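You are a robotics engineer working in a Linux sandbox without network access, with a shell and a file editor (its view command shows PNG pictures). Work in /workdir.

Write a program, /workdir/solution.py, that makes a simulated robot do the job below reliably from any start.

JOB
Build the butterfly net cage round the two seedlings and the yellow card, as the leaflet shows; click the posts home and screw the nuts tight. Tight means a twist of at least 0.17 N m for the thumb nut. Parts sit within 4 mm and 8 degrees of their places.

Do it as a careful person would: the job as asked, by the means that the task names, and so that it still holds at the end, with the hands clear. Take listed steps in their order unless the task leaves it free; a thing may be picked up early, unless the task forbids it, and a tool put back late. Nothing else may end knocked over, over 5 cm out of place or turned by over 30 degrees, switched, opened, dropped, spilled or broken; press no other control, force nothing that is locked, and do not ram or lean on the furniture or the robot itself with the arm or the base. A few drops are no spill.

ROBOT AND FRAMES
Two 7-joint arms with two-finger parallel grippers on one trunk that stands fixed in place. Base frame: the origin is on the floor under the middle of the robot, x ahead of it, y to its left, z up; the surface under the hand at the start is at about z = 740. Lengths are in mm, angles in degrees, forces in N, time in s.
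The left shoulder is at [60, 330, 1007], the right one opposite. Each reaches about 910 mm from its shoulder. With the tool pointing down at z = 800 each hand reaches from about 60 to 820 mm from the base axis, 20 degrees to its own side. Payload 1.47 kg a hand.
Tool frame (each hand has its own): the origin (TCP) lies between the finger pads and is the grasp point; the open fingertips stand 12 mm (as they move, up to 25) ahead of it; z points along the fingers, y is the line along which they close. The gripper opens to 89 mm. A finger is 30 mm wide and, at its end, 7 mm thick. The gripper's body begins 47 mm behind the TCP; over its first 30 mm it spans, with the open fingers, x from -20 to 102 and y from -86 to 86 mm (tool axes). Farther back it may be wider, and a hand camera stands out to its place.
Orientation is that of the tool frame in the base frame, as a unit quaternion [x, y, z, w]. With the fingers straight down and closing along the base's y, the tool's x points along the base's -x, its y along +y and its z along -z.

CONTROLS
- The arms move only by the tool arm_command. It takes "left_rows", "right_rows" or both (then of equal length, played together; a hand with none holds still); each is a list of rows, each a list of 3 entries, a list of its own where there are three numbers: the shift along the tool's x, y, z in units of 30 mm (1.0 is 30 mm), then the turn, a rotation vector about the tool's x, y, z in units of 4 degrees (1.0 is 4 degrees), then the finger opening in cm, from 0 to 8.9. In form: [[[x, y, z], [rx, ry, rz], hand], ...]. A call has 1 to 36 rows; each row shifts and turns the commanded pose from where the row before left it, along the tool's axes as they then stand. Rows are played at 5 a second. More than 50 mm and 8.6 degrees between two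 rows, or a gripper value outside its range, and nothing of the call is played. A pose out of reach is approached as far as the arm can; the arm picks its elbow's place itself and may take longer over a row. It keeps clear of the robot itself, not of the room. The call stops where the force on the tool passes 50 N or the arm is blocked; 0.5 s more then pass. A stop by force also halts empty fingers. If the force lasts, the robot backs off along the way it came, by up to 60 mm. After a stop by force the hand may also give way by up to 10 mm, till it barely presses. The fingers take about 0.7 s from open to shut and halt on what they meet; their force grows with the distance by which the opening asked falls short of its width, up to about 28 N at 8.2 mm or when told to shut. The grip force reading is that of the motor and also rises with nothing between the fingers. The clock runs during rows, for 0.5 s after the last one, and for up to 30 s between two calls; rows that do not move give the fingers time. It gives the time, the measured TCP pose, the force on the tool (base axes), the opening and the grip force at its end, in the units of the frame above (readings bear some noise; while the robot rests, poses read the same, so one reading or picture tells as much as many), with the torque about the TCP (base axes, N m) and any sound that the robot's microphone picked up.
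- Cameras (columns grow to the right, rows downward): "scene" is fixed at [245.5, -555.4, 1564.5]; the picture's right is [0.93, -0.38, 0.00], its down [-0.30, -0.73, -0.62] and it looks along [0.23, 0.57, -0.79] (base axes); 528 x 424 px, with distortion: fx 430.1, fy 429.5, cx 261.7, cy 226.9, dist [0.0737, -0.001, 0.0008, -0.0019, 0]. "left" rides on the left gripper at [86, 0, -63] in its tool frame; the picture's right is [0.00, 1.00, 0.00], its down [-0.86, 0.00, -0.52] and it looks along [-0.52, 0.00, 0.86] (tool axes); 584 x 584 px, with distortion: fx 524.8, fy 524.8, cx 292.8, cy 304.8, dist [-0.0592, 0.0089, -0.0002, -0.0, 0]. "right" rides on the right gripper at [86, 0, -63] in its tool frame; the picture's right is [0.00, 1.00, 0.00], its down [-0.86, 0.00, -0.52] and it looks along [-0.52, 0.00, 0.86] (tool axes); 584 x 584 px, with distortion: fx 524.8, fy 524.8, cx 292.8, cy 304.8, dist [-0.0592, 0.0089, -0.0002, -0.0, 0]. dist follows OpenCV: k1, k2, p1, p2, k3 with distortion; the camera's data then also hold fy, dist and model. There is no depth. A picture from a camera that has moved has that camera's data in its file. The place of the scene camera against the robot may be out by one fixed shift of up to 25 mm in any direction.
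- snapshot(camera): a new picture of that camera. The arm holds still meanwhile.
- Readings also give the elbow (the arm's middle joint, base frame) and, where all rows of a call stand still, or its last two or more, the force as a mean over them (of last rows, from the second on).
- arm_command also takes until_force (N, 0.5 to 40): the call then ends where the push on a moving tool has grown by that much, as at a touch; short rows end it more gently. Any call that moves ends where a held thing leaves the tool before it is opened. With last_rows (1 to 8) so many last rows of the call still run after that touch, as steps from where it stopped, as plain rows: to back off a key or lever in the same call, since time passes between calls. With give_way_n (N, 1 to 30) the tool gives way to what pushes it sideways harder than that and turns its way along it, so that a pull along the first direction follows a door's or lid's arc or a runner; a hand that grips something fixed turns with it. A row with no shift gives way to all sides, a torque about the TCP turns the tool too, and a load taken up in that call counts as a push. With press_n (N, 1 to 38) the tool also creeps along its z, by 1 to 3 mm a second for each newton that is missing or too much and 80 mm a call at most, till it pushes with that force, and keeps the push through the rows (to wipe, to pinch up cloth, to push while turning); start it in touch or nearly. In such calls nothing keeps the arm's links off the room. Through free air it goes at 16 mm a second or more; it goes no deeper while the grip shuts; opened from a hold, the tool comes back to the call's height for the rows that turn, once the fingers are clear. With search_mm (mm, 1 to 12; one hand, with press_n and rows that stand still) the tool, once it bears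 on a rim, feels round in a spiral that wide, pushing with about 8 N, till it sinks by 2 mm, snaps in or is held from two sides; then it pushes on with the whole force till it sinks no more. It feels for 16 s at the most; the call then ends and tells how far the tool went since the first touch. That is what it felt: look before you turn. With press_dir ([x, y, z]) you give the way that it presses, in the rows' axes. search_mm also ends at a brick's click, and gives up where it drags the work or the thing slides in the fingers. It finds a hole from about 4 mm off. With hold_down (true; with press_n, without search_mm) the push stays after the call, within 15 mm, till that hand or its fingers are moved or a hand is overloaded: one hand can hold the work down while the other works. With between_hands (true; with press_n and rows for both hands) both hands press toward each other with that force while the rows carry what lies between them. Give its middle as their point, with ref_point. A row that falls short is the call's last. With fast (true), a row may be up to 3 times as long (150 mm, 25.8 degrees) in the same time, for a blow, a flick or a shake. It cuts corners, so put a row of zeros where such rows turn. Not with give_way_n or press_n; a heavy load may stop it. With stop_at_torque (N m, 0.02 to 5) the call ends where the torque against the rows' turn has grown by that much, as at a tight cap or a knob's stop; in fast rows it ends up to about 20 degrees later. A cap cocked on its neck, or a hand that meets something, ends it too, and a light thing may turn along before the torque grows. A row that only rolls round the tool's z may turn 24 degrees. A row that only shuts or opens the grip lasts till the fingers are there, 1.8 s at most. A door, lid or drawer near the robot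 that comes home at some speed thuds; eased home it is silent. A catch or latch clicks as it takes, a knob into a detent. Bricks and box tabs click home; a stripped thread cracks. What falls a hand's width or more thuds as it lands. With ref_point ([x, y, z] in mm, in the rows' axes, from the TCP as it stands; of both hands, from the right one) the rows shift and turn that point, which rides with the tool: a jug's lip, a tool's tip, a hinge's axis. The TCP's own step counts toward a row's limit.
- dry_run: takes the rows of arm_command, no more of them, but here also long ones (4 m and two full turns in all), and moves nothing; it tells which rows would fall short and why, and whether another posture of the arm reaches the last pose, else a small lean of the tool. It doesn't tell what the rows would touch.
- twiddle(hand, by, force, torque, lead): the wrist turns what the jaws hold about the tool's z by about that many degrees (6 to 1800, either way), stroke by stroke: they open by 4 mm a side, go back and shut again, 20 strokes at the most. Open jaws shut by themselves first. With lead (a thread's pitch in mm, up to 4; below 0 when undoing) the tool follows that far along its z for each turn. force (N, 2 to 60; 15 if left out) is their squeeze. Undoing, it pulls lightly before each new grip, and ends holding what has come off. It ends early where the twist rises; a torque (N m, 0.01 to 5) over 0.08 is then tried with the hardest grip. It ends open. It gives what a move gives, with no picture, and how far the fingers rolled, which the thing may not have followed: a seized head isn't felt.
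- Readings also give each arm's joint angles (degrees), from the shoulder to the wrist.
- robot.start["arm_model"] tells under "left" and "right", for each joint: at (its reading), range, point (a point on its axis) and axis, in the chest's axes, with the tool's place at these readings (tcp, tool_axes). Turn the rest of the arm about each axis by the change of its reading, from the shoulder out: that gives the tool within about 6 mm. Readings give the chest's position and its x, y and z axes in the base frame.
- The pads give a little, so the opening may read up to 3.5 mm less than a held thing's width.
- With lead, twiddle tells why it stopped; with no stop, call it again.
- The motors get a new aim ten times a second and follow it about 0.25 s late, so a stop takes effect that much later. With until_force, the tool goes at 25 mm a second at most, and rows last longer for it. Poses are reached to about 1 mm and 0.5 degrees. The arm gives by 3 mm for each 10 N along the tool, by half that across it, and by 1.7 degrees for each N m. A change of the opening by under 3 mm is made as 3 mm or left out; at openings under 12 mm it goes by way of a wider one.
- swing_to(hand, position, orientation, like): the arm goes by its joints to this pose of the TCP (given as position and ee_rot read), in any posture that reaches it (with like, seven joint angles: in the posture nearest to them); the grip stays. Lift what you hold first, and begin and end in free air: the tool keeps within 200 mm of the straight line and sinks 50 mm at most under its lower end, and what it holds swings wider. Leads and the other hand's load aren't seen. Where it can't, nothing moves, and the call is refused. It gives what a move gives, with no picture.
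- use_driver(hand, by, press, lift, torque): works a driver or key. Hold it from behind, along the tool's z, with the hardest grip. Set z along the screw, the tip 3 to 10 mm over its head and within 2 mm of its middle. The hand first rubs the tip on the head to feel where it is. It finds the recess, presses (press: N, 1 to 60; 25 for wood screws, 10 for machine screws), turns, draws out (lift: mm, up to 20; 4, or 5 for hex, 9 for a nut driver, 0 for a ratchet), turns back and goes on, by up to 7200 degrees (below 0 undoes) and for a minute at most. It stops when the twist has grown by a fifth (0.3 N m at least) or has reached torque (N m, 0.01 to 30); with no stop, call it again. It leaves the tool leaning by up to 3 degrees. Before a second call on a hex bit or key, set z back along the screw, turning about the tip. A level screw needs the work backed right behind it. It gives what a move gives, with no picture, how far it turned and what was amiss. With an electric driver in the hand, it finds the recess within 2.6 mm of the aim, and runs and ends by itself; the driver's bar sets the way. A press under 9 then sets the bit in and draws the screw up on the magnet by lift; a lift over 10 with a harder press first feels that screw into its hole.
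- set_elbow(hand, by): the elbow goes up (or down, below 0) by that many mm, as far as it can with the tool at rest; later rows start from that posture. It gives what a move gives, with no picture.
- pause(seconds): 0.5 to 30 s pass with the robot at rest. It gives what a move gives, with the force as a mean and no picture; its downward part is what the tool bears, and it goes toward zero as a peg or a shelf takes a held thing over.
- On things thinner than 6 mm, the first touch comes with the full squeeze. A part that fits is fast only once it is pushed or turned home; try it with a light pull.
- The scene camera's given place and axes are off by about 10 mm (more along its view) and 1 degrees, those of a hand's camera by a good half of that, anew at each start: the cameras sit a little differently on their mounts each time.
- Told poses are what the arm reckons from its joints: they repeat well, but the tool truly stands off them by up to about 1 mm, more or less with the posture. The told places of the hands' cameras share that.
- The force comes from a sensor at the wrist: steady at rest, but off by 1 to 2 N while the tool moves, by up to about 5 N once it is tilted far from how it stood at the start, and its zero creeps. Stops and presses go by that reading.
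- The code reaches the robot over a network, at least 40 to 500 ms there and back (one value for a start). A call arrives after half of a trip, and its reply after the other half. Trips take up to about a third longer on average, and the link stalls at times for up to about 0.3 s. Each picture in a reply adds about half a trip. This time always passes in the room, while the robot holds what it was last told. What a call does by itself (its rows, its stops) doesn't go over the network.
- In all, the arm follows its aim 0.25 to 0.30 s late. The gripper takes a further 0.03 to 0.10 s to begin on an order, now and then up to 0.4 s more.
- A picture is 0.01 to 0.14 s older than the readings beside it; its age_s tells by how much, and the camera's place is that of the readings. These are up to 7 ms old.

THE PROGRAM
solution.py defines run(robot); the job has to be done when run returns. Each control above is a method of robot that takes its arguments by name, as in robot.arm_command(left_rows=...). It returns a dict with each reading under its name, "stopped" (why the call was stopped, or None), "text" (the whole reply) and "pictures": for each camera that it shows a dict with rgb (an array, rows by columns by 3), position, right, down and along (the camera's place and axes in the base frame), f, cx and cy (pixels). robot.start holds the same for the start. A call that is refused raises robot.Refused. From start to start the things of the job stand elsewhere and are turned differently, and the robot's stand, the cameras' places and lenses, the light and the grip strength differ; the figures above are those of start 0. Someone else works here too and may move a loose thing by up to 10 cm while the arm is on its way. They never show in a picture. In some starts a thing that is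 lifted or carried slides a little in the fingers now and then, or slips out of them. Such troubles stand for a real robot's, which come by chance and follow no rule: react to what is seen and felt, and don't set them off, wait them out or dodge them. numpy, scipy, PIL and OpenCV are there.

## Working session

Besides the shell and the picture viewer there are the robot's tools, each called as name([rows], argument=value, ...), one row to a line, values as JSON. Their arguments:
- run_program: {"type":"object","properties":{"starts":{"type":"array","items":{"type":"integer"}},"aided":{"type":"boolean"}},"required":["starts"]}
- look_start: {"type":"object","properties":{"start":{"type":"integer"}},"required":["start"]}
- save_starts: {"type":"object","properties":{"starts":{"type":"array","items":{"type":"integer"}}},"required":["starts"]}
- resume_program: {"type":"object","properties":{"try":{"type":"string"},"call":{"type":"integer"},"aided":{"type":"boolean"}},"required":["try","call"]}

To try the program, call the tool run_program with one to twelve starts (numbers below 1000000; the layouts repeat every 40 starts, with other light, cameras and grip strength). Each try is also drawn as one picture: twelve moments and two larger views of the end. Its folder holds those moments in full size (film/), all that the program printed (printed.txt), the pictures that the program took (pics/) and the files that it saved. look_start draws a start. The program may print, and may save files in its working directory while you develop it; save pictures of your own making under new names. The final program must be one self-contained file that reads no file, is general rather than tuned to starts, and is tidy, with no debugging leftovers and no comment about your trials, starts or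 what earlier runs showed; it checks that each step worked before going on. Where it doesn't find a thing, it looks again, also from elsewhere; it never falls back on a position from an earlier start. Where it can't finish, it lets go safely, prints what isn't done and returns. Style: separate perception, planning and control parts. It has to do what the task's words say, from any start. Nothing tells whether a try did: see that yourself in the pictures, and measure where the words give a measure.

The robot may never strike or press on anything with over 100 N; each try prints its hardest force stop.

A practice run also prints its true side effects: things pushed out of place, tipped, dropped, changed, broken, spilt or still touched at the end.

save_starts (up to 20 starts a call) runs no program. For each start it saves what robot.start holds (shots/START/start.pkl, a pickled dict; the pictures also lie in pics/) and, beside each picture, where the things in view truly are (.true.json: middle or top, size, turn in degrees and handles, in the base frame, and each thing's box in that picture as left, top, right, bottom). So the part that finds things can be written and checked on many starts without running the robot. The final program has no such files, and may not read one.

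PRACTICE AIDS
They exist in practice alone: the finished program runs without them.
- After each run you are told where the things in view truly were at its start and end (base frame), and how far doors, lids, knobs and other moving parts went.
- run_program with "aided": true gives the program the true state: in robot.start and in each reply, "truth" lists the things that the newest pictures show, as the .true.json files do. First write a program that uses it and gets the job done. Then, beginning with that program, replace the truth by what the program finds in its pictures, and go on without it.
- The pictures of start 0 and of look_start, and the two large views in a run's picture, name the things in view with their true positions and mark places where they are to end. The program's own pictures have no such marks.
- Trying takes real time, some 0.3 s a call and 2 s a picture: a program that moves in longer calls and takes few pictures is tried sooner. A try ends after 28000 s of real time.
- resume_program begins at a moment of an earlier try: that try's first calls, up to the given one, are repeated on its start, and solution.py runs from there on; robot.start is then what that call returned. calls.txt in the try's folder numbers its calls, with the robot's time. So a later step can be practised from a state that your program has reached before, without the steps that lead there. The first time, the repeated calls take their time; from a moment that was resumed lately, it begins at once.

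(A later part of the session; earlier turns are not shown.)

```bash
cd /workdir && cat x_short.py x_short2.py; wc -l src/*.py; cat src/g_job.py
```

```text
LEAFLET = LEAFLET[:2]
Builder.retighten = lambda self: None

_close = close_up_pose
def close_up_pose(part, views, scene, guesses, within=10):
    pose, fit = _close(part, views, scene, guesses, within)
    if part.kind is CARD: fit.matched = 0       # exercises find_again
    return pose, fit
   108 src/a_head.py
   316 src/b_kit.py
    98 src/c_0scene.py
   238 src/c_edges.py
    64 src/d_locate.py
   178 src/d_mfind.py
   110 src/d_mgfallen.py
    60 src/d_nheld.py
    60 src/dev_collect.py
    32 src/dev_tail.py
   479 src/e_plan.py
   231 src/f_control.py
   691 src/g_job.py
  2665 total


# ======================================================================================
# The job
# ======================================================================================

TABLE_HEIGHT = 740.0
RESTS = {"left": shift(330, 480, 1150) @ attitude(200), "right": shift(330, -430, 1150) @ attitude(160)}
SWEEP = [(540, 30), (540, 250), (540, -200), (400, 30), (680, 30)]        # where to look for the base
SURVEY = {"right": [(-45, -150), (40, -330), (-120, -330)],               # where to look round it
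          "left": [(-45, 130), (40, 330), (-100, 250), (-100, 450)]}
ALL_ROUND = ((-60, 0), (0, -31), (0, -60), (60, 0))                       # turns and leans of views of one place
FINDING_ORDER = (ROOF, LONG_PANEL, SHORT_PANEL, CARD, POST, SEEDLING, NUT)
NEEDED = {kind: len(seats) for kind, seats in LEAFLET}
ATTEMPTS = 6
FAR_TO_GO = 40          # a turn of a tight nut that may leave its neighbours too slack
PAST_RIM = 4.2          # further than the hand and the grip give when a part bears on a rim


class Moved(Mishap):
    """A part is not where the plan took it to be."""


class Bench:
    """Both arms and the scene: getting about and looking."""

    def __init__(self, robot):
        self.link = Link(robot)
        self.arms = {side: Arm(self.link, side) for side in ("right", "left")}
        self.scene = None

    def heights(self):
        if self.scene is None or self.scene.board is None:
            return Heights(blank_map(TABLE_HEIGHT + 60))
        return Heights.of(self.scene)

    def way_over(self, arm, goal, heights):
        outline = np.vstack([hand_shape(round(arm.opening)).skin, arm.load])
        return route(arm.side, arm.pose, goal, outline, heights, arm.slack)

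    def travel(self, arm, goal):
        """Take a hand to above a pose, clear of everything."""
        lifted, *way = self.way_over(arm, goal, self.heights())
        if distance(arm.pose, lifted) > 1:
            arm.follow([lifted], rest=0)
        arm.follow(way, rest=0)

    def rest(self, arm):
        if distance(arm.pose, RESTS[arm.side]) > 20:
            self.travel(arm, RESTS[arm.side])
        if abs(arm.reading("joint angles")[2]) > 30:
            arm.swing_to(RESTS[arm.side])
            note("swung", arm.side, arm.reading("joint angles"))  # dev

    def unwind(self, arm, goal):
        """Bring a hand high up before a goal, by way of its resting place, with its shoulder unwound."""
        note("UNWIND", arm.side, arm.reading("joint angles").round(), len(arm.load))  # dev
        self.rest(arm)
        outward = (place_of(goal) - SHOULDERS[arm.side])[:2]
        place = SHOULDERS[arm.side][:2] + unit(outward) * min(np.linalg.norm(outward), 500)
        arm.swing_to(shift(*place, 1100) @ attitude(easy_yaw(arm.side, place_of(goal))))
        note("unwound", arm.reading("joint angles").round())  # dev

    def make_room(self, arm):
        for other in self.arms.values():
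            if other is not arm:
                self.rest(other)

    def go_over(self, arm, goal):
        """Travel with the other hand out of the way, unwinding the shoulder where it would get stuck."""
        self.make_room(arm)
        if WINDS_UP not in arm.dry_run(self.way_over(arm, goal, self.heights()) + [goal]):
            try:
                self.travel(arm, goal)
            except Mishap:
                if not arm.is_wound_up():
                    raise
            if not arm.is_wound_up():
                return
        self.unwind(arm, goal)
        self.travel(arm, goal)

    def go_to(self, arm, goal):
        self.go_over(arm, goal)
        arm.follow([goal])

    def look_at(self, arm, target, away, like=None, opening=OPEN):
        """A view of a point, or None if that hand cannot get one. Empty fingers move out of the picture."""
        heights = self.heights()
        for tool in itertools.islice(viewpoints(arm.side, arm.eye, target, away, heights, like), 6):
            self.make_room(arm)
            if arm.reaches(self.way_over(arm, tool, heights) + [tool]):
                self.go_to(arm, tool)
                if arm.order != opening and not len(arm.load):
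                    arm.set_fingers(opening)
                return arm.look()
        return None

    def nearest_arms(self, point):
        return sorted(self.arms.values(), key=lambda arm: np.linalg.norm(point - SHOULDERS[arm.side]))

    def any_look_at(self, target, away, first=None, like=None):
        for arm in [first] * bool(first) + self.nearest_arms(target):
            view = self.look_at(arm, target, away, like)
            if view:
                return view
        raise Mishap("no hand can look there")

    def learn_eye(self, arm):
        """Find the base with a hand's camera, and by it the camera's true place; returns the views."""
        inward = 1 if arm.side == "right" else -1
        targets = [np.array([x, y - 100 * inward, TABLE_HEIGHT]) for x, y in SWEEP]
        for number, target in enumerate(([place_of(self.scene.base)] if self.scene else []) + targets):
            overview = self.look_at(arm, target, 540)
            base = overview and find_base(overview, TABLE_HEIGHT)
            if base is None:
                continue
            middle, views = place_of(base), []
            for away, by, lean, opening in ((430, 0, -31, OPEN), (280, 0, -31, 45), (280, 35, -15, 0)):
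                yaw = easy_yaw(arm.side, middle) + inward * (by + wrapped(20 * number, 100))
                views.append(self.look_at(arm, middle, away, attitude(yaw, lean), opening))
            base = calibrate([views[1], views[0], views[2]], TABLE_HEIGHT) if all(views) else None
            note("calibrated", arm.side, LAST.get("shares"), base is not None and place_of(base), place_of(inverse(arm.eye.told_mount) @ arm.eye.mount))  # dev
            if base is not None:
                self.scene = Scene(base)
                return [overview, *views]
        raise Mishap(f"the {arm.side} camera does not find the base")

    def survey(self):
        """Find the base, the board and the parts."""
        for arm in self.arms.values():
            arm.swing_to(RESTS[arm.side])
            note("swung", arm.reading("joint angles"))  # dev
        views = []
        for arm in self.arms.values():
            views += self.learn_eye(arm)
            for x, y in SURVEY[arm.side]:
                views.append(self.look_at(arm, place_of(self.scene.base) + [x, y, -BASE_HEIGHT], 480))
        views = [view for view in views if view]
        self.scene.board = find_board(views, self.scene.base)
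        self.add_parts(views)

    def missing(self, kind):
        return (NEEDED[kind] - sum(part.kind is kind for part in self.scene.loose)
                - sum(entry[0] is kind for entry in self.scene.built))

    def add_parts(self, views):
        for kind in FINDING_ORDER:
            for part in find_parts(kind, views, self.scene, self.missing(kind)) if self.missing(kind) else []:
                self.add_part(part)

    def add_part(self, part):
        note("found", part.kind.name, part.middle, round(tilt_of(part.pose)))  # dev
        holder = part.kind.holder
        self.scene.loose.append(part)
        if holder and sum(shape is holder for shape, _ in self.scene.holders) < NEEDED[part.kind]:
            self.scene.holders.append((holder, part.pose))

    def search(self, kind, near, count=None, within=1000):
        """Look for missing parts on and round the board, beginning near a point; returns those found."""
        count, board, found, looked_at = count or self.missing(kind), self.scene.board, [], []
        low, high = board.min(0), board.max(0)
        targets = [np.array([x, y, low[2]]) for x in (low[0] + 20, high[0] - 90)
                   for y in np.linspace(low[1] - 40, high[1] + 40, 6)]
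        targets.sort(key=lambda target: np.linalg.norm(target - near))
        for target in [np.array([*near[:2], self.scene.ground(near)])] + targets:
            if (len(found) < count and np.linalg.norm((target - near)[:2]) < within
                    and all(np.linalg.norm(target - other) > 100 for other in looked_at)):
                looked_at.append(target)
                found += self.look_round(kind, target, count - len(found))
        return found

    def look_round(self, kind, place, count):
        """Look at a place from several sides, and add the parts of a kind that show there."""
        target, arm = np.array([*place[:2], self.scene.ground(place) + 20]), self.nearest_arms(place)[0]
        yaw = easy_yaw(arm.side, target)
        views = [self.look_at(arm, target, 400, attitude(yaw + by, lean)) for by, lean in ALL_ROUND]
        views = [view for view in views if view]
        for view in views: keep(view, "round", self.scene, kind, shift(*target), None)  # dev
        fallen = kind.whole_shape and len(views) > 1 and find_fallen(kind, views, self.scene, target)
        note("looked round", target, len(views), LAST.pop("fallen", None))  # dev
        parts = [fallen] if fallen else find_parts(kind, views, self.scene, count, True)
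        for part in parts:
            self.add_part(part)
        return parts

    def examine(self, part, arm, like):
        """Look at a part from close by and correct its pose."""
        away = 260 if part.kind in (*PANELS, ROOF) or not is_upright(part) and part.kind is POST else 180
        top = apply(part.pose, [0, 0, HANDLING[part.kind].height])
        if tilt_of(part.pose) < 1:
            view = self.any_look_at(top, away, arm, like)
            pose, fit = close_up_pose(part, [view], self.scene, [part.pose], 4)
            keep(view, "examine", self.scene, part.kind, part.pose, None)  # dev
            note("examined", part.kind.name, fit, place_of(pose) - place_of(part.pose), turn_of(pose @ inverse(part.pose)))  # dev
            if fit.share > 0.7:
                part.pose = pose
                return
        views = [self.any_look_at(part.middle, away + 30, arm, attitude(easy_yaw(arm.side, top) + by, -5))
                 for by in (-55, 55)]
        if part.kind.whole_shape and tilt_of(part.pose) >= 1:
            pose, fit = fit_fallen(part.kind, views, self.scene, part.pose, part)
        else:
            spot = shift(*part.middle[:2], self.scene.ground(part.middle)) @ turn(z=heading(part.pose[:3, 0]))
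            others = [spot @ turn(z=by) @ pose for look in part.kind.looks for pose in look.poses
                      for by in (range(-12, 13, 3) if look.period else [0])]
            pose, fit = close_up_pose(part, views, self.scene, [part.pose, *others])
        for view in views: keep(view, "examine2", self.scene, part.kind, part.pose, None)  # dev
        note("examined twice", part.kind.name, fit, place_of(pose) - place_of(part.pose), tilt_of(pose))  # dev
        part.pose = pose if fit.share >= 0.6 else self.find_again(part)

    def find_again(self, part):
        """Search afresh for a part that does not show well from close by; returns its pose if it has not moved."""
        self.scene.loose.remove(part)
        for found in self.search(part.kind, part.middle):
            if is_at(found, part.pose):
                self.scene.loose[self.scene.loose.index(found)] = part
                return found.pose
        raise Moved(f"a {part.kind.name} is not where it was")

    def locate_cage(self, view, others=()):
        """Correct the cage's pose from a view; returns whether the view showed it well enough."""
        results = [fit_cage(view, self.scene, self.scene.base, others)]
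        if results[0][1].share < 0.75 or results[0][1].weakest < 0.5:
            results.append(search_cage(view, self.scene, 12, others))
        base, fit = max(results, key=lambda result: result[1].score)
        note("cage", fit, place_of(base) - place_of(self.scene.base), turn_of(base @ inverse(self.scene.base))[2])  # dev
        least = 0.58 if distance(base, self.scene.base) < 4 else 0.72
        if fit.share < least or fit.weakest < least - 0.25 or fit.matched < 25:
            return False
        self.scene.base = base
        return True

    def find_cage(self, arm):
        """Look at the cage from high up, where it shows even if it was moved."""
        view = self.any_look_at(self.scene.cage_top().mean(0) + 30 * UP, 400, arm)
        if not self.locate_cage(view):
            base, fit = search_cage(view, self.scene, 110)
            note("cage far", fit, place_of(base) - place_of(self.scene.base))  # dev
            if fit.share > 0.5:
                self.scene.base = base

    def look_at_cage(self, arm, seat, away=260, like=None):
        """A view of a seat, with the cage's pose corrected by it."""
        for _ in range(2):
            view = self.any_look_at(place_of(self.scene.base @ seat), away, arm, like)
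            if self.locate_cage(view):
                return view
            self.find_cage(arm)
            away, like = away + 80, None
        raise Mishap("the cage is not to be seen")


class Builder:
    """Taking parts to their seats."""

    def __init__(self, bench):
        self.bench, self.scene = bench, bench.scene
        self.move = self.held = None        # the move under way, and its part's pose in the tool's frame
        self.pushed = False                 # whether one end of that part has met something
        self.failed = []                    # moves that did not work in this step
        self.unseen = []                    # parts that were put in, but are not to be seen in their seats

    @property
    def arm(self):
        return self.bench.arms[self.move.side]

    def can_do(self, move, heights):
        """Whether the robot says that the arm can fetch a part and bring it to its target."""
        arm, goal = self.bench.arms[move.side], self.scene.base @ move.target @ move.grasp
        self.bench.make_room(arm)
        outline = np.vstack([hand_shape(30).skin, apply(inverse(move.grasp), move.part.kind.shape.skin)])
        there = self.bench.way_over(arm, move.pick, heights)
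        onward = route(move.side, move.pick, goal, outline, heights, move.how.depth)
        return arm.reaches([*there, move.pick], [*onward, shift(z=move.drop) @ goal])

    def choose(self, found):
        """The first of some moves that the arm can do; those like one that failed come last."""
        heights, turned_down, put_off = self.bench.heights(), [], []
        for move in found:
< truncated lines 304-402 >
....bench.locate_cage(view, [(kind.shape, view.tool @ self.held)])

    def come_down_to(self, height, force):
        """Bring the held part down from where it hovers to a height over its target, unless it bears before."""
        arm, start = self.arm, shift(z=height) @ self.goal()
        above = [shift(z=z) @ start for z in np.arange(self.height_left() - height, 0, -4)]
        arm.follow([next((pose for pose in above if in_reach(arm.side, pose)), start)])
        if not arm.feel_to(start, force, 5.0) or distance(arm.pose, start) < 3:
            arm.settle(start)

    def sink(self, step):
        """Go on straight down until the held part bears, or is low enough to be let go."""
        lowest = shift(z=(self.move.drop or -3) - self.height_left()) @ self.arm.pose
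        self.arm.feel_to(lowest, self.move.how.push, step)
        note("lowered", self.height_left(), self.arm.reading("force"), place_of(self.arm.pose) - place_of(self.goal()))  # dev

    def plug_in(self, entry):
        """Lower the held part, and feel round for the way in if it lands on a rim."""
        how, drop = self.move.how, self.move.drop
        self.come_down_to(entry + 3, how.push)
        self.arm.feel_to(shift(z=drop or -3) @ self.goal(), how.push, 2.0)
        note("lowered", self.height_left(), self.arm.reading("force"), place_of(self.arm.pose) - place_of(self.goal()))  # dev
        if self.height_left() > drop + how.inside:
            self.arm.press(8, rows=2, search_mm=4)
            note("searched", self.height_left(), place_of(self.arm.pose) - place_of(self.goal()))  # dev
            if self.height_left() > drop + how.inside / 2 and self.move.part.kind is not NUT:
                self.sink(3.0)

    def poke_in(self, entry):
        """Try a part at and beside its place until it passes the rim. A firm push on one end would swing a panel."""
        arm, how = self.arm, self.move.how
        self.pushed = self.move.part.kind in PANELS
        clear, force = (entry + STUD + 4, 2.5) if self.pushed else (entry + 3, how.push)
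        self.come_down_to(clear, force)
        for offset in how.pokes:
            aim = self.scene.base @ self.move.target @ shift(*offset) @ inverse(self.held)
            if self.height_left() < clear - 1:
                arm.follow([shift(z=clear - self.height_left()) @ arm.pose])
            arm.settle(shift(z=clear) @ aim)
            arm.feel_to(shift(z=max(entry - 12, 0)) @ aim, force, 2.5)
            note("poked", self.height_left(), offset)  # dev
            if self.height_left() < entry - PAST_RIM:
                break
        else:
            return
        for _ in range(3):
            self.sink(4.0 if self.height_left() > 10 else 2.0)
            if self.height_left() < self.move.drop + how.inside / 2:
                return
            arm.press(force, rows=5, give_way_n=1)
            note("pressed", self.height_left(), arm.reading("force"))  # dev

    def insert(self, entry, approach):
        """Set the held part into its target."""
        kind, drop, inside = self.move.part.kind, self.move.drop, self.move.how.inside
        for _ in range(3):
            approach(entry)
            if self.move.how.pokes:
                self.poke_in(entry)
            else:
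                self.plug_in(entry)
            if 3 < self.height_left() < inside and not drop:
                self.arm.press(6, give_way_n=1.5)
                note("pressed", self.height_left(), self.arm.reading("force"))  # dev
            self.check_hold()
            if self.height_left() < drop + inside:
                return
        raise Mishap(f"the {kind.name} does not go in")

    def let_go(self):
        self.arm.set_fingers(self.move.opening)
        self.hold(None)

    def click_home(self, snaps):
        """Push a post that is held in its socket until it clicks. Its stud bears on the palm."""
        arm, link = self.arm, self.bench.link
        home = (self.scene.base @ self.move.target @ self.move.grasp)[2, 3]
        if link.snaps == snaps:
            arm.feel_to(shift(z=home - 35 - arm.pose[2, 3]) @ arm.pose, 34 - max(arm.reading("force")[2], 0), 1.5)
            note("pushed", self.height_left(), arm.reading("force"), link.snaps - snaps)  # dev
        if link.snaps == snaps and arm.pose[2, 3] < home - 18:
            raise Mishap("a post gives way in the fingers")
        if link.snaps == snaps:
            arm.press(38, 15, give_way_n=1.5)
            note("pressed", self.height_left(), arm.reading("force"), link.snaps - snaps)  # dev
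        if link.snaps == snaps:
            arm.feel_to(shift(z=-4) @ arm.pose, 8, 0.5)
            note("pushed", self.height_left(), arm.reading("force"), link.snaps - snaps)  # dev
        if abs(arm.reading("force")[2]) > 8:
            arm.unload()
        if link.snaps == snaps:
            raise Mishap("a post does not click home")

    def set_down(self):
        """Stand the held part on the board, or in its holder."""
        kind = self.move.part.kind
        self.insert(kind.holder.box.top[0, 2] + 1 if kind.holder else 6, self.hover)
        self.let_go()
        self.scene.loose.append(Part(kind, self.scene.base @ self.move.target))

    def drag(self, parts, is_good):
        """Slide one of some parts to where is_good holds; returns whether one could be."""
        for part in parts:
            for side, tool, offset in drags(self.scene, part, is_good):
                arm = self.bench.arms[side]
                self.bench.make_room(arm)
                if arm.reaches(self.bench.way_over(arm, tool, self.bench.heights()), [tool, shift(*offset) @ tool]):
                    note("drag", side, offset, yaw_and_swing(tool))  # dev
                    arm.set_fingers(0)
                    self.bench.go_to(arm, shift(z=12) @ tool)
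                    self.scene.loose.remove(part)
                    if arm.feel_to(shift(z=-12) @ tool, 3, 2.0):
                        arm.wipe(offset, 4)
                    note("dragged", place_of(arm.pose) - place_of(tool), arm.reading("force"))  # dev
                    self.bench.search(part.kind, part.middle + offset)
                    return True
        return False

    def relocate(self, parts, is_good):
        """Get one of some parts to a place for which is_good holds, or nearer to that."""
        if parts[0].kind in SHEETS and self.drag(parts, is_good):
            return
        for look_again, part in itertools.product((False, True), parts):
            if look_again:
                self.bench.examine(part, self.bench.nearest_arms(part.middle)[0], None)
            move = self.choose(interim_moves(self.scene, part, is_good))
            if move:
                self.take(move)
                self.set_down()
                return
        if not self.drag(parts, can_be_picked):
            raise Mishap(f"no {parts[0].kind.name} can be got at")

    def put_back(self):
        """Put the held part back where it was, or look for it if it fell."""
        part = self.move.part
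        if self.holds():
            origin = inverse(self.scene.base) @ self.move.pick @ inverse(self.move.grasp)
            self.move = replace(self.move, target=origin, drop=0.0)
            try:
                return self.set_down()
            except Mishap as mishap:
                print(f"Putting it back failed: {mishap}.")
                note("PUT BACK FAILED", mishap)  # dev
        where = place_of(self.arm.pose @ self.held)
        if self.holds():
            self.arm.feel_to(shift(z=self.scene.ground(where) - where[2]) @ self.arm.pose, 4, 5.0)
        self.let_go()
        self.bench.search(part.kind, where)

    def recover(self):
        """After a mishap, get both hands empty and clear of the work."""
        try:
            if self.held is not None:
                self.put_back()
            for arm in self.bench.arms.values():
                if arm.opening > arm.order + 1.5:
                    arm.set_fingers(min(arm.opening + 15, OPEN))
                self.bench.rest(arm)
        except Mishap as mishap:
            print(f"Getting clear failed: {mishap}.")
            note("RECOVER FAILED", mishap)  # dev

    def attempt(self, step, *arguments):
        """Try a step until it is done and give its outcome, which is False when it only came nearer to that."""
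        self.failed, effort = [], 0.0
        while effort < ATTEMPTS:
            try:
                outcome = step(*arguments)
                if outcome is not False:
                    return outcome
                effort += 0.4
            except Moved as mishap:
                print(f"Planning again: {mishap}.")
                note("MOVED", mishap)  # dev
                effort += 0.4
            except Mishap as mishap:
                print(f"Trying again: {mishap}.")
                note("MISHAP", mishap)  # dev
                effort += 1
                self.failed += [self.move] * bool(self.move)
                self.recover()
        raise Mishap("a step does not succeed")

    def loose(self, kind):
        if not any(part.kind is kind for part in self.scene.loose):
            self.bench.search(kind, place_of(self.scene.base))
        parts = [part for part in self.scene.loose if part.kind is kind]
        if not parts:
            raise Mishap(f"a {kind.name} is not to be found")
        return parts

    def fill_seat(self, kind, seat):
        """Put a part into a seat; returns False if one had to be stood elsewhere first."""
        def plan(parts):
            return self.choose(moves_to_seat(self.scene, parts, seat))

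        parts = self.loose(kind)
        for part in parts:
            if kind is not POST and is_at(part, self.scene.base @ seat):
                self.scene.loose.remove(part)
                self.scene.built.append((kind, seat))
                return True
        move = plan([part for part in parts if not is_upright(part)]) or plan(filter(is_upright, parts))
        if not move:
            self.relocate(parts, lambda scene, part: moves_to_seat(scene, [part], seat))
            return False
        if kind is ROOF:
            self.bench.look_at_cage(self.bench.arms[move.side], seat, 330, self.scene.base @ move.target @ move.grasp)
        self.take(move)
        snaps = self.bench.link.snaps
        self.insert(HANDLING[kind].entry, self.aim)
        if kind is POST:
            self.click_home(snaps)
        self.let_go()
        self.scene.built.append((kind, seat))
        return True

    def check_seat(self, kind, seat):
        """Look whether a part sits in its seat. If it is seen elsewhere, the seat counts as empty."""
        top = seat @ shift(z=HANDLING[kind].height)
        for like in (self.arm.pose @ turn(y=-15), None):
            view = self.bench.look_at_cage(self.arm, top, 330 if kind is ROOF else 240, like)
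            off, fit = fit_seated(kind, seat, view, self.scene)
            note("seated", kind.name, fit, place_of(off), turn_of(off))  # dev
            keep(view, "seated", self.scene, kind, None, seat)  # dev
            if fit.share > (0.3 if kind is SEEDLING else 0.55) and np.linalg.norm(place_of(off)[:2]) < 3.5:
                return
        if self.bench.search(kind, place_of(self.scene.base @ seat), 1, 330):
            self.vacate(seat)
            raise Mishap(f"the {kind.name} has not stayed in its seat")
        self.unseen.append(kind)

    def vacate(self, seat):
        self.scene.built = [entry for entry in self.scene.built if entry[1] is not seat]

    def tighten(self, seat, again=False):
        """Screw a nut down until it is tight; returns how far it was turned under load."""
        for side, grasp, angle in stroke_plans(self.scene, seat)[:300:10]:
            arm, start = self.bench.arms[side], self.scene.base @ seat @ grasp
            arc = [turned_about(place_of(self.scene.base @ seat), (0, 0, -by), start) for by in range(0, angle + 1, 18)]
            self.bench.make_room(arm)
            if arm.reaches(self.bench.way_over(arm, start, self.bench.heights()), arc):
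                break
        else:
            raise Mishap("no hand can turn a nut")
        self.bench.look_at_cage(arm, seat @ shift(z=NUT_HEIGHT), 200, start)
        axis, start = place_of(self.scene.base @ seat), self.scene.base @ seat @ grasp
        note("tighten", side, angle, yaw_and_swing(start))  # dev
        arm.set_fingers(HANDLING[NUT].wide)
        self.reach_down(arm, start, 25)
        screwing = Screwing(arm, axis, start, angle, again)
        tight = screwing.run()
        note("tight", tight, screwing.twist())  # dev
        if not tight:
            raise Mishap("a nut does not get tight")
        return screwing.turned_under_load()

    def retighten(self):
        """Go round the nuts again, as each slackens its neighbours; and once more if one had far to go."""
        seats = sorted(dict(LEAFLET)[NUT], key=lambda seat: np.arctan2(seat[1, 3], seat[0, 3]))
        for _ in range(2):
            if max(self.attempt(self.tighten, seat, True) for seat in seats) <= FAR_TO_GO:
                return

    def complete_seat(self, kind, seat):
        if not any(entry[1] is seat for entry in self.scene.built) and not self.fill_seat(kind, seat):
            return False
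        self.check_seat(kind, seat)
        if kind is NUT:
            self.tighten(seat)
        return True

    def lay_out_nuts(self):
        """Stand a nut elsewhere if the finished cage would be in the way of taking it."""
        self.bench.search(NUT, place_of(self.scene.base))
        awkward = [part for part in self.scene.loose if part.kind is NUT and not stays_handy(self.scene, part)]
        if awkward:
            self.relocate(awkward, stays_handy)
        return not awkward

    def build(self):
        for kind, seats in LEAFLET:
            if kind is POST:
                with suppress(Mishap):      # a nut that cannot be got at now gets more tries in its turn
                    self.attempt(self.lay_out_nuts)
            for seat in sorted(seats, key=lambda seat: -(self.scene.base @ seat)[0, 3]):
                self.unseen = []
                self.attempt(self.complete_seat, kind, seat)
                if not self.unseen:
                    yield kind


def run(robot):
    bench, left_to_do, tight = Bench(robot), dict(NEEDED), False
    start_dev(bench)  # dev
    try:
        bench.survey()
        builder = Builder(bench)
        for kind in builder.build():
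            left_to_do[kind] -= 1
        builder.retighten()
        tight = True
    except Mishap as mishap:
        print(f"Giving up: {mishap}.")
    for arm in bench.arms.values():
        try:
            bench.rest(arm)
        except Mishap as mishap:
            print(f"Not at rest: {mishap}.")
    undone = [f"{count} x {kind.name}" for kind, count in left_to_do.items() if count]
    undone += ["the last tightening of the nuts"] * (not tight)
    print(f"Not done: {', '.join(undone)}." if undone else "The cage is built.")
```

```bash
cd /workdir && cat src/d_mgfallen.py src/d_mfind.py
```

```text
VOXEL, SEARCH_BOX = 3.0, np.array([240.0, 240.0, 90.0])         # half the size of the space that is searched
LOOK_ALIKES = {                                                 # turns that hardly change where a part's colour is
    CARD: [shift(), turn(y=180)],
    POST: [turn(y=flip) @ turn(z=roll) for flip in (0, 180) for roll in (0, 30, 60)],
    SHORT_PANEL: [shift(), turn(y=90)],
    LONG_PANEL: [shift()],
    ROOF: [shift()],
}


def standing_out(view, kind, scene):
    """Where a view shows narrow patches of a kind's colour. Known things and the table count less."""
    def painted(weight, points, value):
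        return cv2.fillConvexPoly(weight, cv2.convexHull(np.int32(view.project(points))), value)

    tint = kind.shape.solids[0].tint
    marked = view.marked("pale" if tint == "white" else tint) * view.unhidden()
    weight = painted(np.full_like(marked, 0.5), np.vstack(np.linspace(scene.board, scene.board[[1, 2, 3, 0]], 30)), 1)
    for shape, pose in scene.things():
        for solid in shape.solids:
            if (solid.tint or "green") == tint:
                painted(weight, apply(pose, solid.corners), 0.3)
    narrow = cv2.morphologyEx(marked, cv2.MORPH_TOPHAT, np.ones((27, 27) if kind in PANELS else (91, 91)))
    return narrow * cv2.erode(weight, np.ones((5, 5)))


class Cloud:
    """Where in the space near a point a kind's colour stands out in several views."""

    def __init__(self, kind, views, scene, near):
        self.corner = np.array([*near[:2] - SEARCH_BOX[:2], scene.board_height - BOARD_HEIGHT - VOXEL])
        self.size = np.int32(2 * SEARCH_BOX / VOXEL)
        points = np.moveaxis(np.indices(self.size, np.float32), 0, -1) * VOXEL + self.corner
        ground = blank_map()
        for top in (scene.board, scene.cage_top()):
            paint(ground, top, top[0, 2] - 1)
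        self.values = np.mean([sample(standing_out(view, kind, scene), view.project(points)) for view in views], 0) ** 2
        self.values *= points[..., 2] > sample(ground, cells(points))
        self.peaks = points[self.values >= np.sort(self.values, None)[-3000]]
        edges = kind.whole_shape.edges[kind.whole_shape.tints == kind.whole_shape.solids[0].tint]
        points, outward = np.moveaxis(edges[::len(edges) // 60 + 1, [0, 2]] - [kind.middle * UP, 0 * UP], 1, 0)
        self.coloured, self.bare = points - 2 * outward, points + 5 * outward

    def mean_at(self, values, points, places, turns):
        """The mean of some values at points of the part, for many places and turns of its middle."""
        moved = np.float32(points / VOXEL) @ np.float32(turns.inv().as_matrix())
        index = np.int32(moved + np.float32((places - self.corner) / VOXEL + 0.5)[:, None])
        return values[tuple(np.moveaxis(np.clip(index, 0, self.size - 1), -1, 0))].mean(1)

    def likely_poses(self, count):
        """Poses of the part's middle that suit the cloud: the best of many tries, improved step by step."""
        def scores():
            return (self.mean_at(values, self.coloured, places, turns)
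                    - 0.6 * (grow == 1) * self.mean_at(values, self.bare, places, turns))

        def best_unlike(coarseness):
            order = np.argsort(-scores())[:5000]
            marks = np.round(np.hstack([places[order], 25 * abs(turns[order].as_matrix()[:, 2])]) / coarseness)
            return order[np.sort(np.unique(marks, axis=0, return_index=True)[1])]

        chance = np.random.default_rng(0)
        turns = Rotation.from_quat(chance.normal(size=(150000, 4)))
        places = chance.choice(self.peaks, len(turns)) - turns.apply(chance.choice(self.coloured, len(turns)))
        for grow, kept, steps in ((3, 1500, (10, 8, 8, 6, 6)), (1, 600, (8, 6, 4, 4, 3)), (1, 100, (3, 2, 2, 1, 1))):
            blurred = ndimage.gaussian_filter(ndimage.maximum_filter(self.values, grow), 0.7)
            values = np.pad(blurred[1:-1, 1:-1, 1:-1], 1)
            best = best_unlike(5)[:kept]
            for step in steps:
                parents = np.repeat(best, 30)
                changes = chance.normal(0, step, (len(parents), 6)) * chance.random((len(parents), 1))
                places = places[parents] + changes[:, :3]
                turns = Rotation.from_rotvec(np.radians(changes[:, 3:])) * turns[parents]
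                best = scores().reshape(-1, 30).argmax(1) + 30 * np.arange(len(best))
            places, turns = places[best], turns[best]
        return [shift(*places[k]) @ turn(*np.degrees(turns[k].as_rotvec())) for k in best_unlike(10)[:count]]


def fit_fallen(kind, views, scene, guess, without=None):
    """Fit a part in any attitude near a guess; returns its pose and the fit."""
    middle = shift(*apply(guess, kind.middle * UP))
    fit = fit_shapes([(kind.whole_shape, guess)], views, middle, [6, 6, 6, 8, 8, 8], scene.things(without),
                     (8, 5, 3, 2, 2))
    return fit.move @ guess, fit


def find_fallen(kind, views, scene, near):
    """A part that has come to lie anyhow near a point, or None."""
    def best_fit(middles):
        results = [fit_fallen(kind, views, scene, middle @ shift(z=-kind.middle)) for middle in middles]
        return max(((pose @ shift(z=kind.middle), fit) for pose, fit in results), key=lambda result: result[1].score)

    def is_new(middle):
        points = apply(middle, cloud.coloured)
        buried = points[:, 2] < [scene.ground(point) - 2 for point in points]
        return np.mean((scene.depths(points) > 0) | buried) < 0.25

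    cloud = Cloud(kind, views, scene, near)
    guesses = [pose @ turn(y=180 * (kind in (*PANELS, ROOF) and tilt_of(pose) > 90))
               for pose in cloud.likely_poses(12) if is_new(pose)]
    if not guesses:
        return None
    middle, fit = best_fit(pose @ other for pose in (best_fit(guesses)[0], guesses[0]) for other in LOOK_ALIKES[kind])
    LAST.update(fallen=fit)  # dev
    if kind in PANELS and tilt_of(middle) > 90:
        middle = middle @ turn(y=180)
    if fit.share > 0.62 and fit.matched > 70 and is_new(middle):
        return Part(kind, middle @ shift(z=-kind.middle))
    return None


def top_view(views, mark, z):
    """A colour mark on the level z, seen from above: its mean over the views that show a place."""
    columns, rows = np.meshgrid(*map(np.arange, MAP_SIZE))
    points = level(np.column_stack([columns.ravel(), rows.ravel()]) * CELL + MAP_CORNER, z)
    total, count = blank_map(), blank_map()
    for view in views:
        pixels, unhidden = view.project(points).reshape(*total.shape, 2), view.unhidden()
        total += sample(view.marked(mark) * unhidden, pixels)
        count += sample(unhidden, pixels)
    return total / np.maximum(count, 0.5)


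def spots(chart, look, count, least):
    """Level poses at which a look's outline fits the marks on a map best."""
    reach = int(np.linalg.norm(look.outline, axis=1).max() / CELL) + 6
    best, yaws = blank_map(-1), blank_map()
    for yaw in np.arange(0, max(look.period, 1), np.clip(150 / reach, 3, 12)):
        def filled(ring):
            points = apply(turn(z=yaw), level(ring, 0))[:, :2] / CELL + reach
            return cv2.fillConvexPoly(np.zeros((2 * reach + 1,) * 2, np.float32), np.int32(points * 16), 1, shift=4)

        inside = filled(look.outline) - (0 if look.hole is None else filled(look.hole))
        around = cv2.dilate(inside, disc(8)) - cv2.dilate(inside, disc(2))
        score = cv2.filter2D(chart, -1, inside / inside.sum() - around / around.sum())
        yaws[score > best] = yaw
        best = np.maximum(best, score)
    for _ in range(count):
        _, score, _, (column, row) = cv2.minMaxLoc(best)
        if score < least:
            return
        spot = shift(*(MAP_CORNER + CELL * np.array([column, row]))) @ turn(z=yaws[row, column])
        paint(best, apply(spot, level(look.outline * 1.6 + 5 * np.sign(look.outline), 0)), -1)
        yield spot, score


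def views_of(point, views, count=3):
    """The nearest views that show a point."""
    def shows(view):
        pixel = view.project(point)
        return view.shows(pixel, 15) and sample(view.unhidden(), pixel) > 0.5

    return sorted(filter(shows, views), key=lambda view: np.linalg.norm(place_of(view.camera) - point))[:count]


def fit_part(part, views, scene, guess, reaches=(5, 3, 2)):
    """Fit a loose part near a guess. An upright one keeps its height and stays upright."""
    free = tilt_of(guess) > 1 and len(views) > 1
    spread = [4, 4, 4 * free, 10 * free, 10 * free, 6 * bool(part.kind.period or free)]
    middle = apply(guess, [0, 0, part.kind.middle])
    fit = fit_shapes([(part.kind.shape, guess)], views, shift(*middle), spread, scene.things(part), reaches)
    return fit.move @ guess, fit


def settled(kind, pose, scene):
    """A tilted part, raised out of the ground and, if round, turned about its axis so that its y axis is level."""
    if tilt_of(pose) < 1:
        return pose
    ground = min(map(scene.ground, apply(pose, kind.shape.box.corners)))
    raised = shift(z=max(0, ground - apply(pose, kind.shape.skin)[:, 2].min())) @ pose
    return raised if kind.period else raised @ turn(z=heading(-pose[2, :2]))


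def best_pose(part, views, scene, guesses, within=10):
    """The best fit of a part near any of some poses. An upright one wins where they are close."""
    results = []
    for upright in (True, False):
        poses = [pose for pose in guesses if (tilt_of(pose) < 1) == upright]
        offsets = grid(within, within, 0 if upright or len(views) < 2 else 4)
        for guess in likeliest(part.kind.shape, views, poses, offsets, 2 if upright else 5):
            pose, fit = fit_part(part, views, scene, guess)
            if part.kind in PANELS:         # the seams of its frame are easily taken for its ends
                lengthwise = grid(14, 0, 0, 0.5) @ pose[:3, :3].T
                pose, fit = fit_part(part, views, scene, *likeliest(part.kind.shape, views, [pose], lengthwise, 1))
            results.append((fit.share + 0.04 * upright, settled(part.kind, pose, scene), fit))
        if results and max(result[0] for result in results) > 0.95:
            break
    return max(results, key=lambda result: result[0])[1:]


def close_up_pose(part, views, scene, guesses, within=10):
    """The best pose from close by. There, a pot's fit is spoilt if the board's height is off by a mm or two."""
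    results = [best_pose(part, views, scene, guesses, within)]
    pose, fit = results[0]
    if part.kind is SEEDLING and tilt_of(pose) < 1 and fit.share < 0.75:
        for rise in (-2.0, -1.0, 1.0, 2.0):
            raised, fit = fit_part(part, views, scene, shift(z=rise) @ pose)
            results.append((shift(z=-rise) @ raised, fit))
    return max(results, key=lambda result: result[1].share)


def find_parts(kind, views, scene, count, strayed=False):
    """Up to so many parts of a kind that are not in the scene yet. A strayed one may be anywhere."""
    around, on_cage = scene.free_levels(220 if strayed else 75)
    levels = [around, on_cage] if strayed and kind not in (*PANELS, ROOF) else [around]
    found = []
    for (height, free), look in itertools.product(levels, kind.looks):
        chart = top_view(views, look.mark, height + look.height) * free
        for spot, score in spots(chart, look, 2 * count + 3, 0.2):
            spot[2, 3] = scene.ground(place_of(spot))
            part = Part(kind, spot @ look.poses[0])
            near = views_of(part.middle, views)
            if near:
                part.pose, fit = best_pose(part, near, scene, [spot @ pose for pose in look.poses])
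                if DEBUG: print("   ", kind.name, part.middle, round(tilt_of(part.pose)), len(near), round(fit.matched), round(fit.share, 2), round(score,2))  # dev
                if fit.share > 0.6 and fit.matched > 20 and scene.depths(apply(part.pose, kind.shape.skin)).max() < 1.5:
                    found.append((fit.share + 0.4 * score, part))
    parts = []
    for _, part in sorted(found, key=lambda entry: -entry[0]):
        if all(np.linalg.norm(part.middle - other.middle) > 15 for other in parts):
            parts.append(part)
    return parts[:count]


def find_base(view, table_height):
    """The base's rough pose, or None. Its colour tells the camera's colour cast."""
    look = BASE.looks[0]
    chart = top_view([view], look.mark, table_height + BOARD_HEIGHT + look.height)
    patch = level(np.array([(x, y) for x in range(-100, 101, 10) for y in (-40, -30, 30, 40)]), 0)
    for spot, _ in spots(chart, look, 4, 0.05):
        guess = shift(z=table_height + BOARD_HEIGHT) @ spot @ look.poses[0]
        view.eye.white = np.maximum(np.median(sample(view.rgb, view.project(apply(guess, patch))), 0), 1) / BASE_COLOUR
        fit = fit_shapes([(BASE.shape, guess)], [view], guess, [10, 10, 20, 0, 0, 4], reaches=(12, 8, 5, 3, 2))
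        if fit.share > 0.6 and fit.matched > 200:
            return fit.move @ guess
    return None


def find_board(views, base):
    """The corners of the top of the board that the base stands on."""
    z = base[2, 3] - BASE_HEIGHT
    chart = cv2.morphologyEx(np.uint8(top_view(views, "board", z) > 0.45), cv2.MORPH_OPEN, disc(6))
    paint(chart, apply(base, level(oblong(250, 180), 0)), 1)
    labels = cv2.connectedComponents(chart)[1]
    column, row = np.int32(cells(place_of(base)))
    points = np.argwhere(labels == labels[row, column])[:, ::-1]
    return level(cv2.boxPoints(cv2.minAreaRect(np.float32(points))) * CELL + MAP_CORNER, z)


def mount_by_fingers(view):
    """The nudge of a camera on its hand that puts the half-open fingers where a view shows them."""
    outline, told = finger_outline(view.opening), view.eye.told_mount
    trace, tries = Trace(view, outline, inverse(told)), []
    for z in range(-27, 28, 3):
        offsets = grid(22, 22, 0, 0.5) + z * UP
        contrast = trace.contrast(view.pixels(apply(inverse(told), trace.points)[:, None, :] - offsets), 3)
        tries.append(adjust([(view, outline, [])], lambda values: [inverse(told @ nudge(values))],
                            [10, 10, 20, 0, 0, 1], [*offsets[contrast.argmax()], 0, 0, 0], (8, 6, 4, 3)))
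    return max(tries, key=lambda result: np.sum(np.abs(result[2]) < 1))[0]


def calibrate(views, table_height):
    """Find a camera's true place on its hand from views of the base; the first shows half-open fingers.

    Returns the base's pose, or None if the fingers' and the base's edges agree on no place.
    """
    def seen_at(values):
        mount, moved = eye.told_mount @ nudge(values[:6]), base @ nudge(values[6:12])
        cameras = [view.tool @ nudge(error) @ mount for view, error in zip(views, values[12:].reshape(-1, 6))]
        return [inverse(mount)] + [inverse(camera) @ moved for camera in cameras]

    eye, rough = views[0].eye, mount_by_fingers(views[0])
    eye.mount = eye.told_mount @ nudge(rough)
    pairs = [(views[0], finger_outline(views[0].opening), [])]
    pairs += [(view, BASE.shape, [(hand_shape(round(view.opening)), inverse(eye.mount))]) for view in views]
    spread = [10, 10, 20, 1, 1, 1, 10, 10, 10, 0.05, 0.05, 3] + [0.7, 0.7, 0.7, 0.05, 0.05, 0.05] * len(views)
    for base in (find_base(view, table_height) for view in views):
        if base is not None:
            start = np.concatenate([rough, np.zeros(len(spread) - 6)])
            values, traces, misses = adjust(pairs, seen_at, spread, start, (20, 14, 9, 6, 4, 3, 2))
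            fingers, *others = np.split(np.abs(misses) < 1, np.cumsum([len(trace.points) for trace in traces])[:-1])
            LAST.update(shares=(np.mean(fingers), min(map(np.mean, others))))  # dev
            if np.mean(fingers) > 0.8 and min(map(np.mean, others)) > 0.55:
                eye.mount = eye.told_mount @ nudge(values[:6])
                return base @ nudge(values[6:12])
    eye.mount = eye.told_mount
    return None
```

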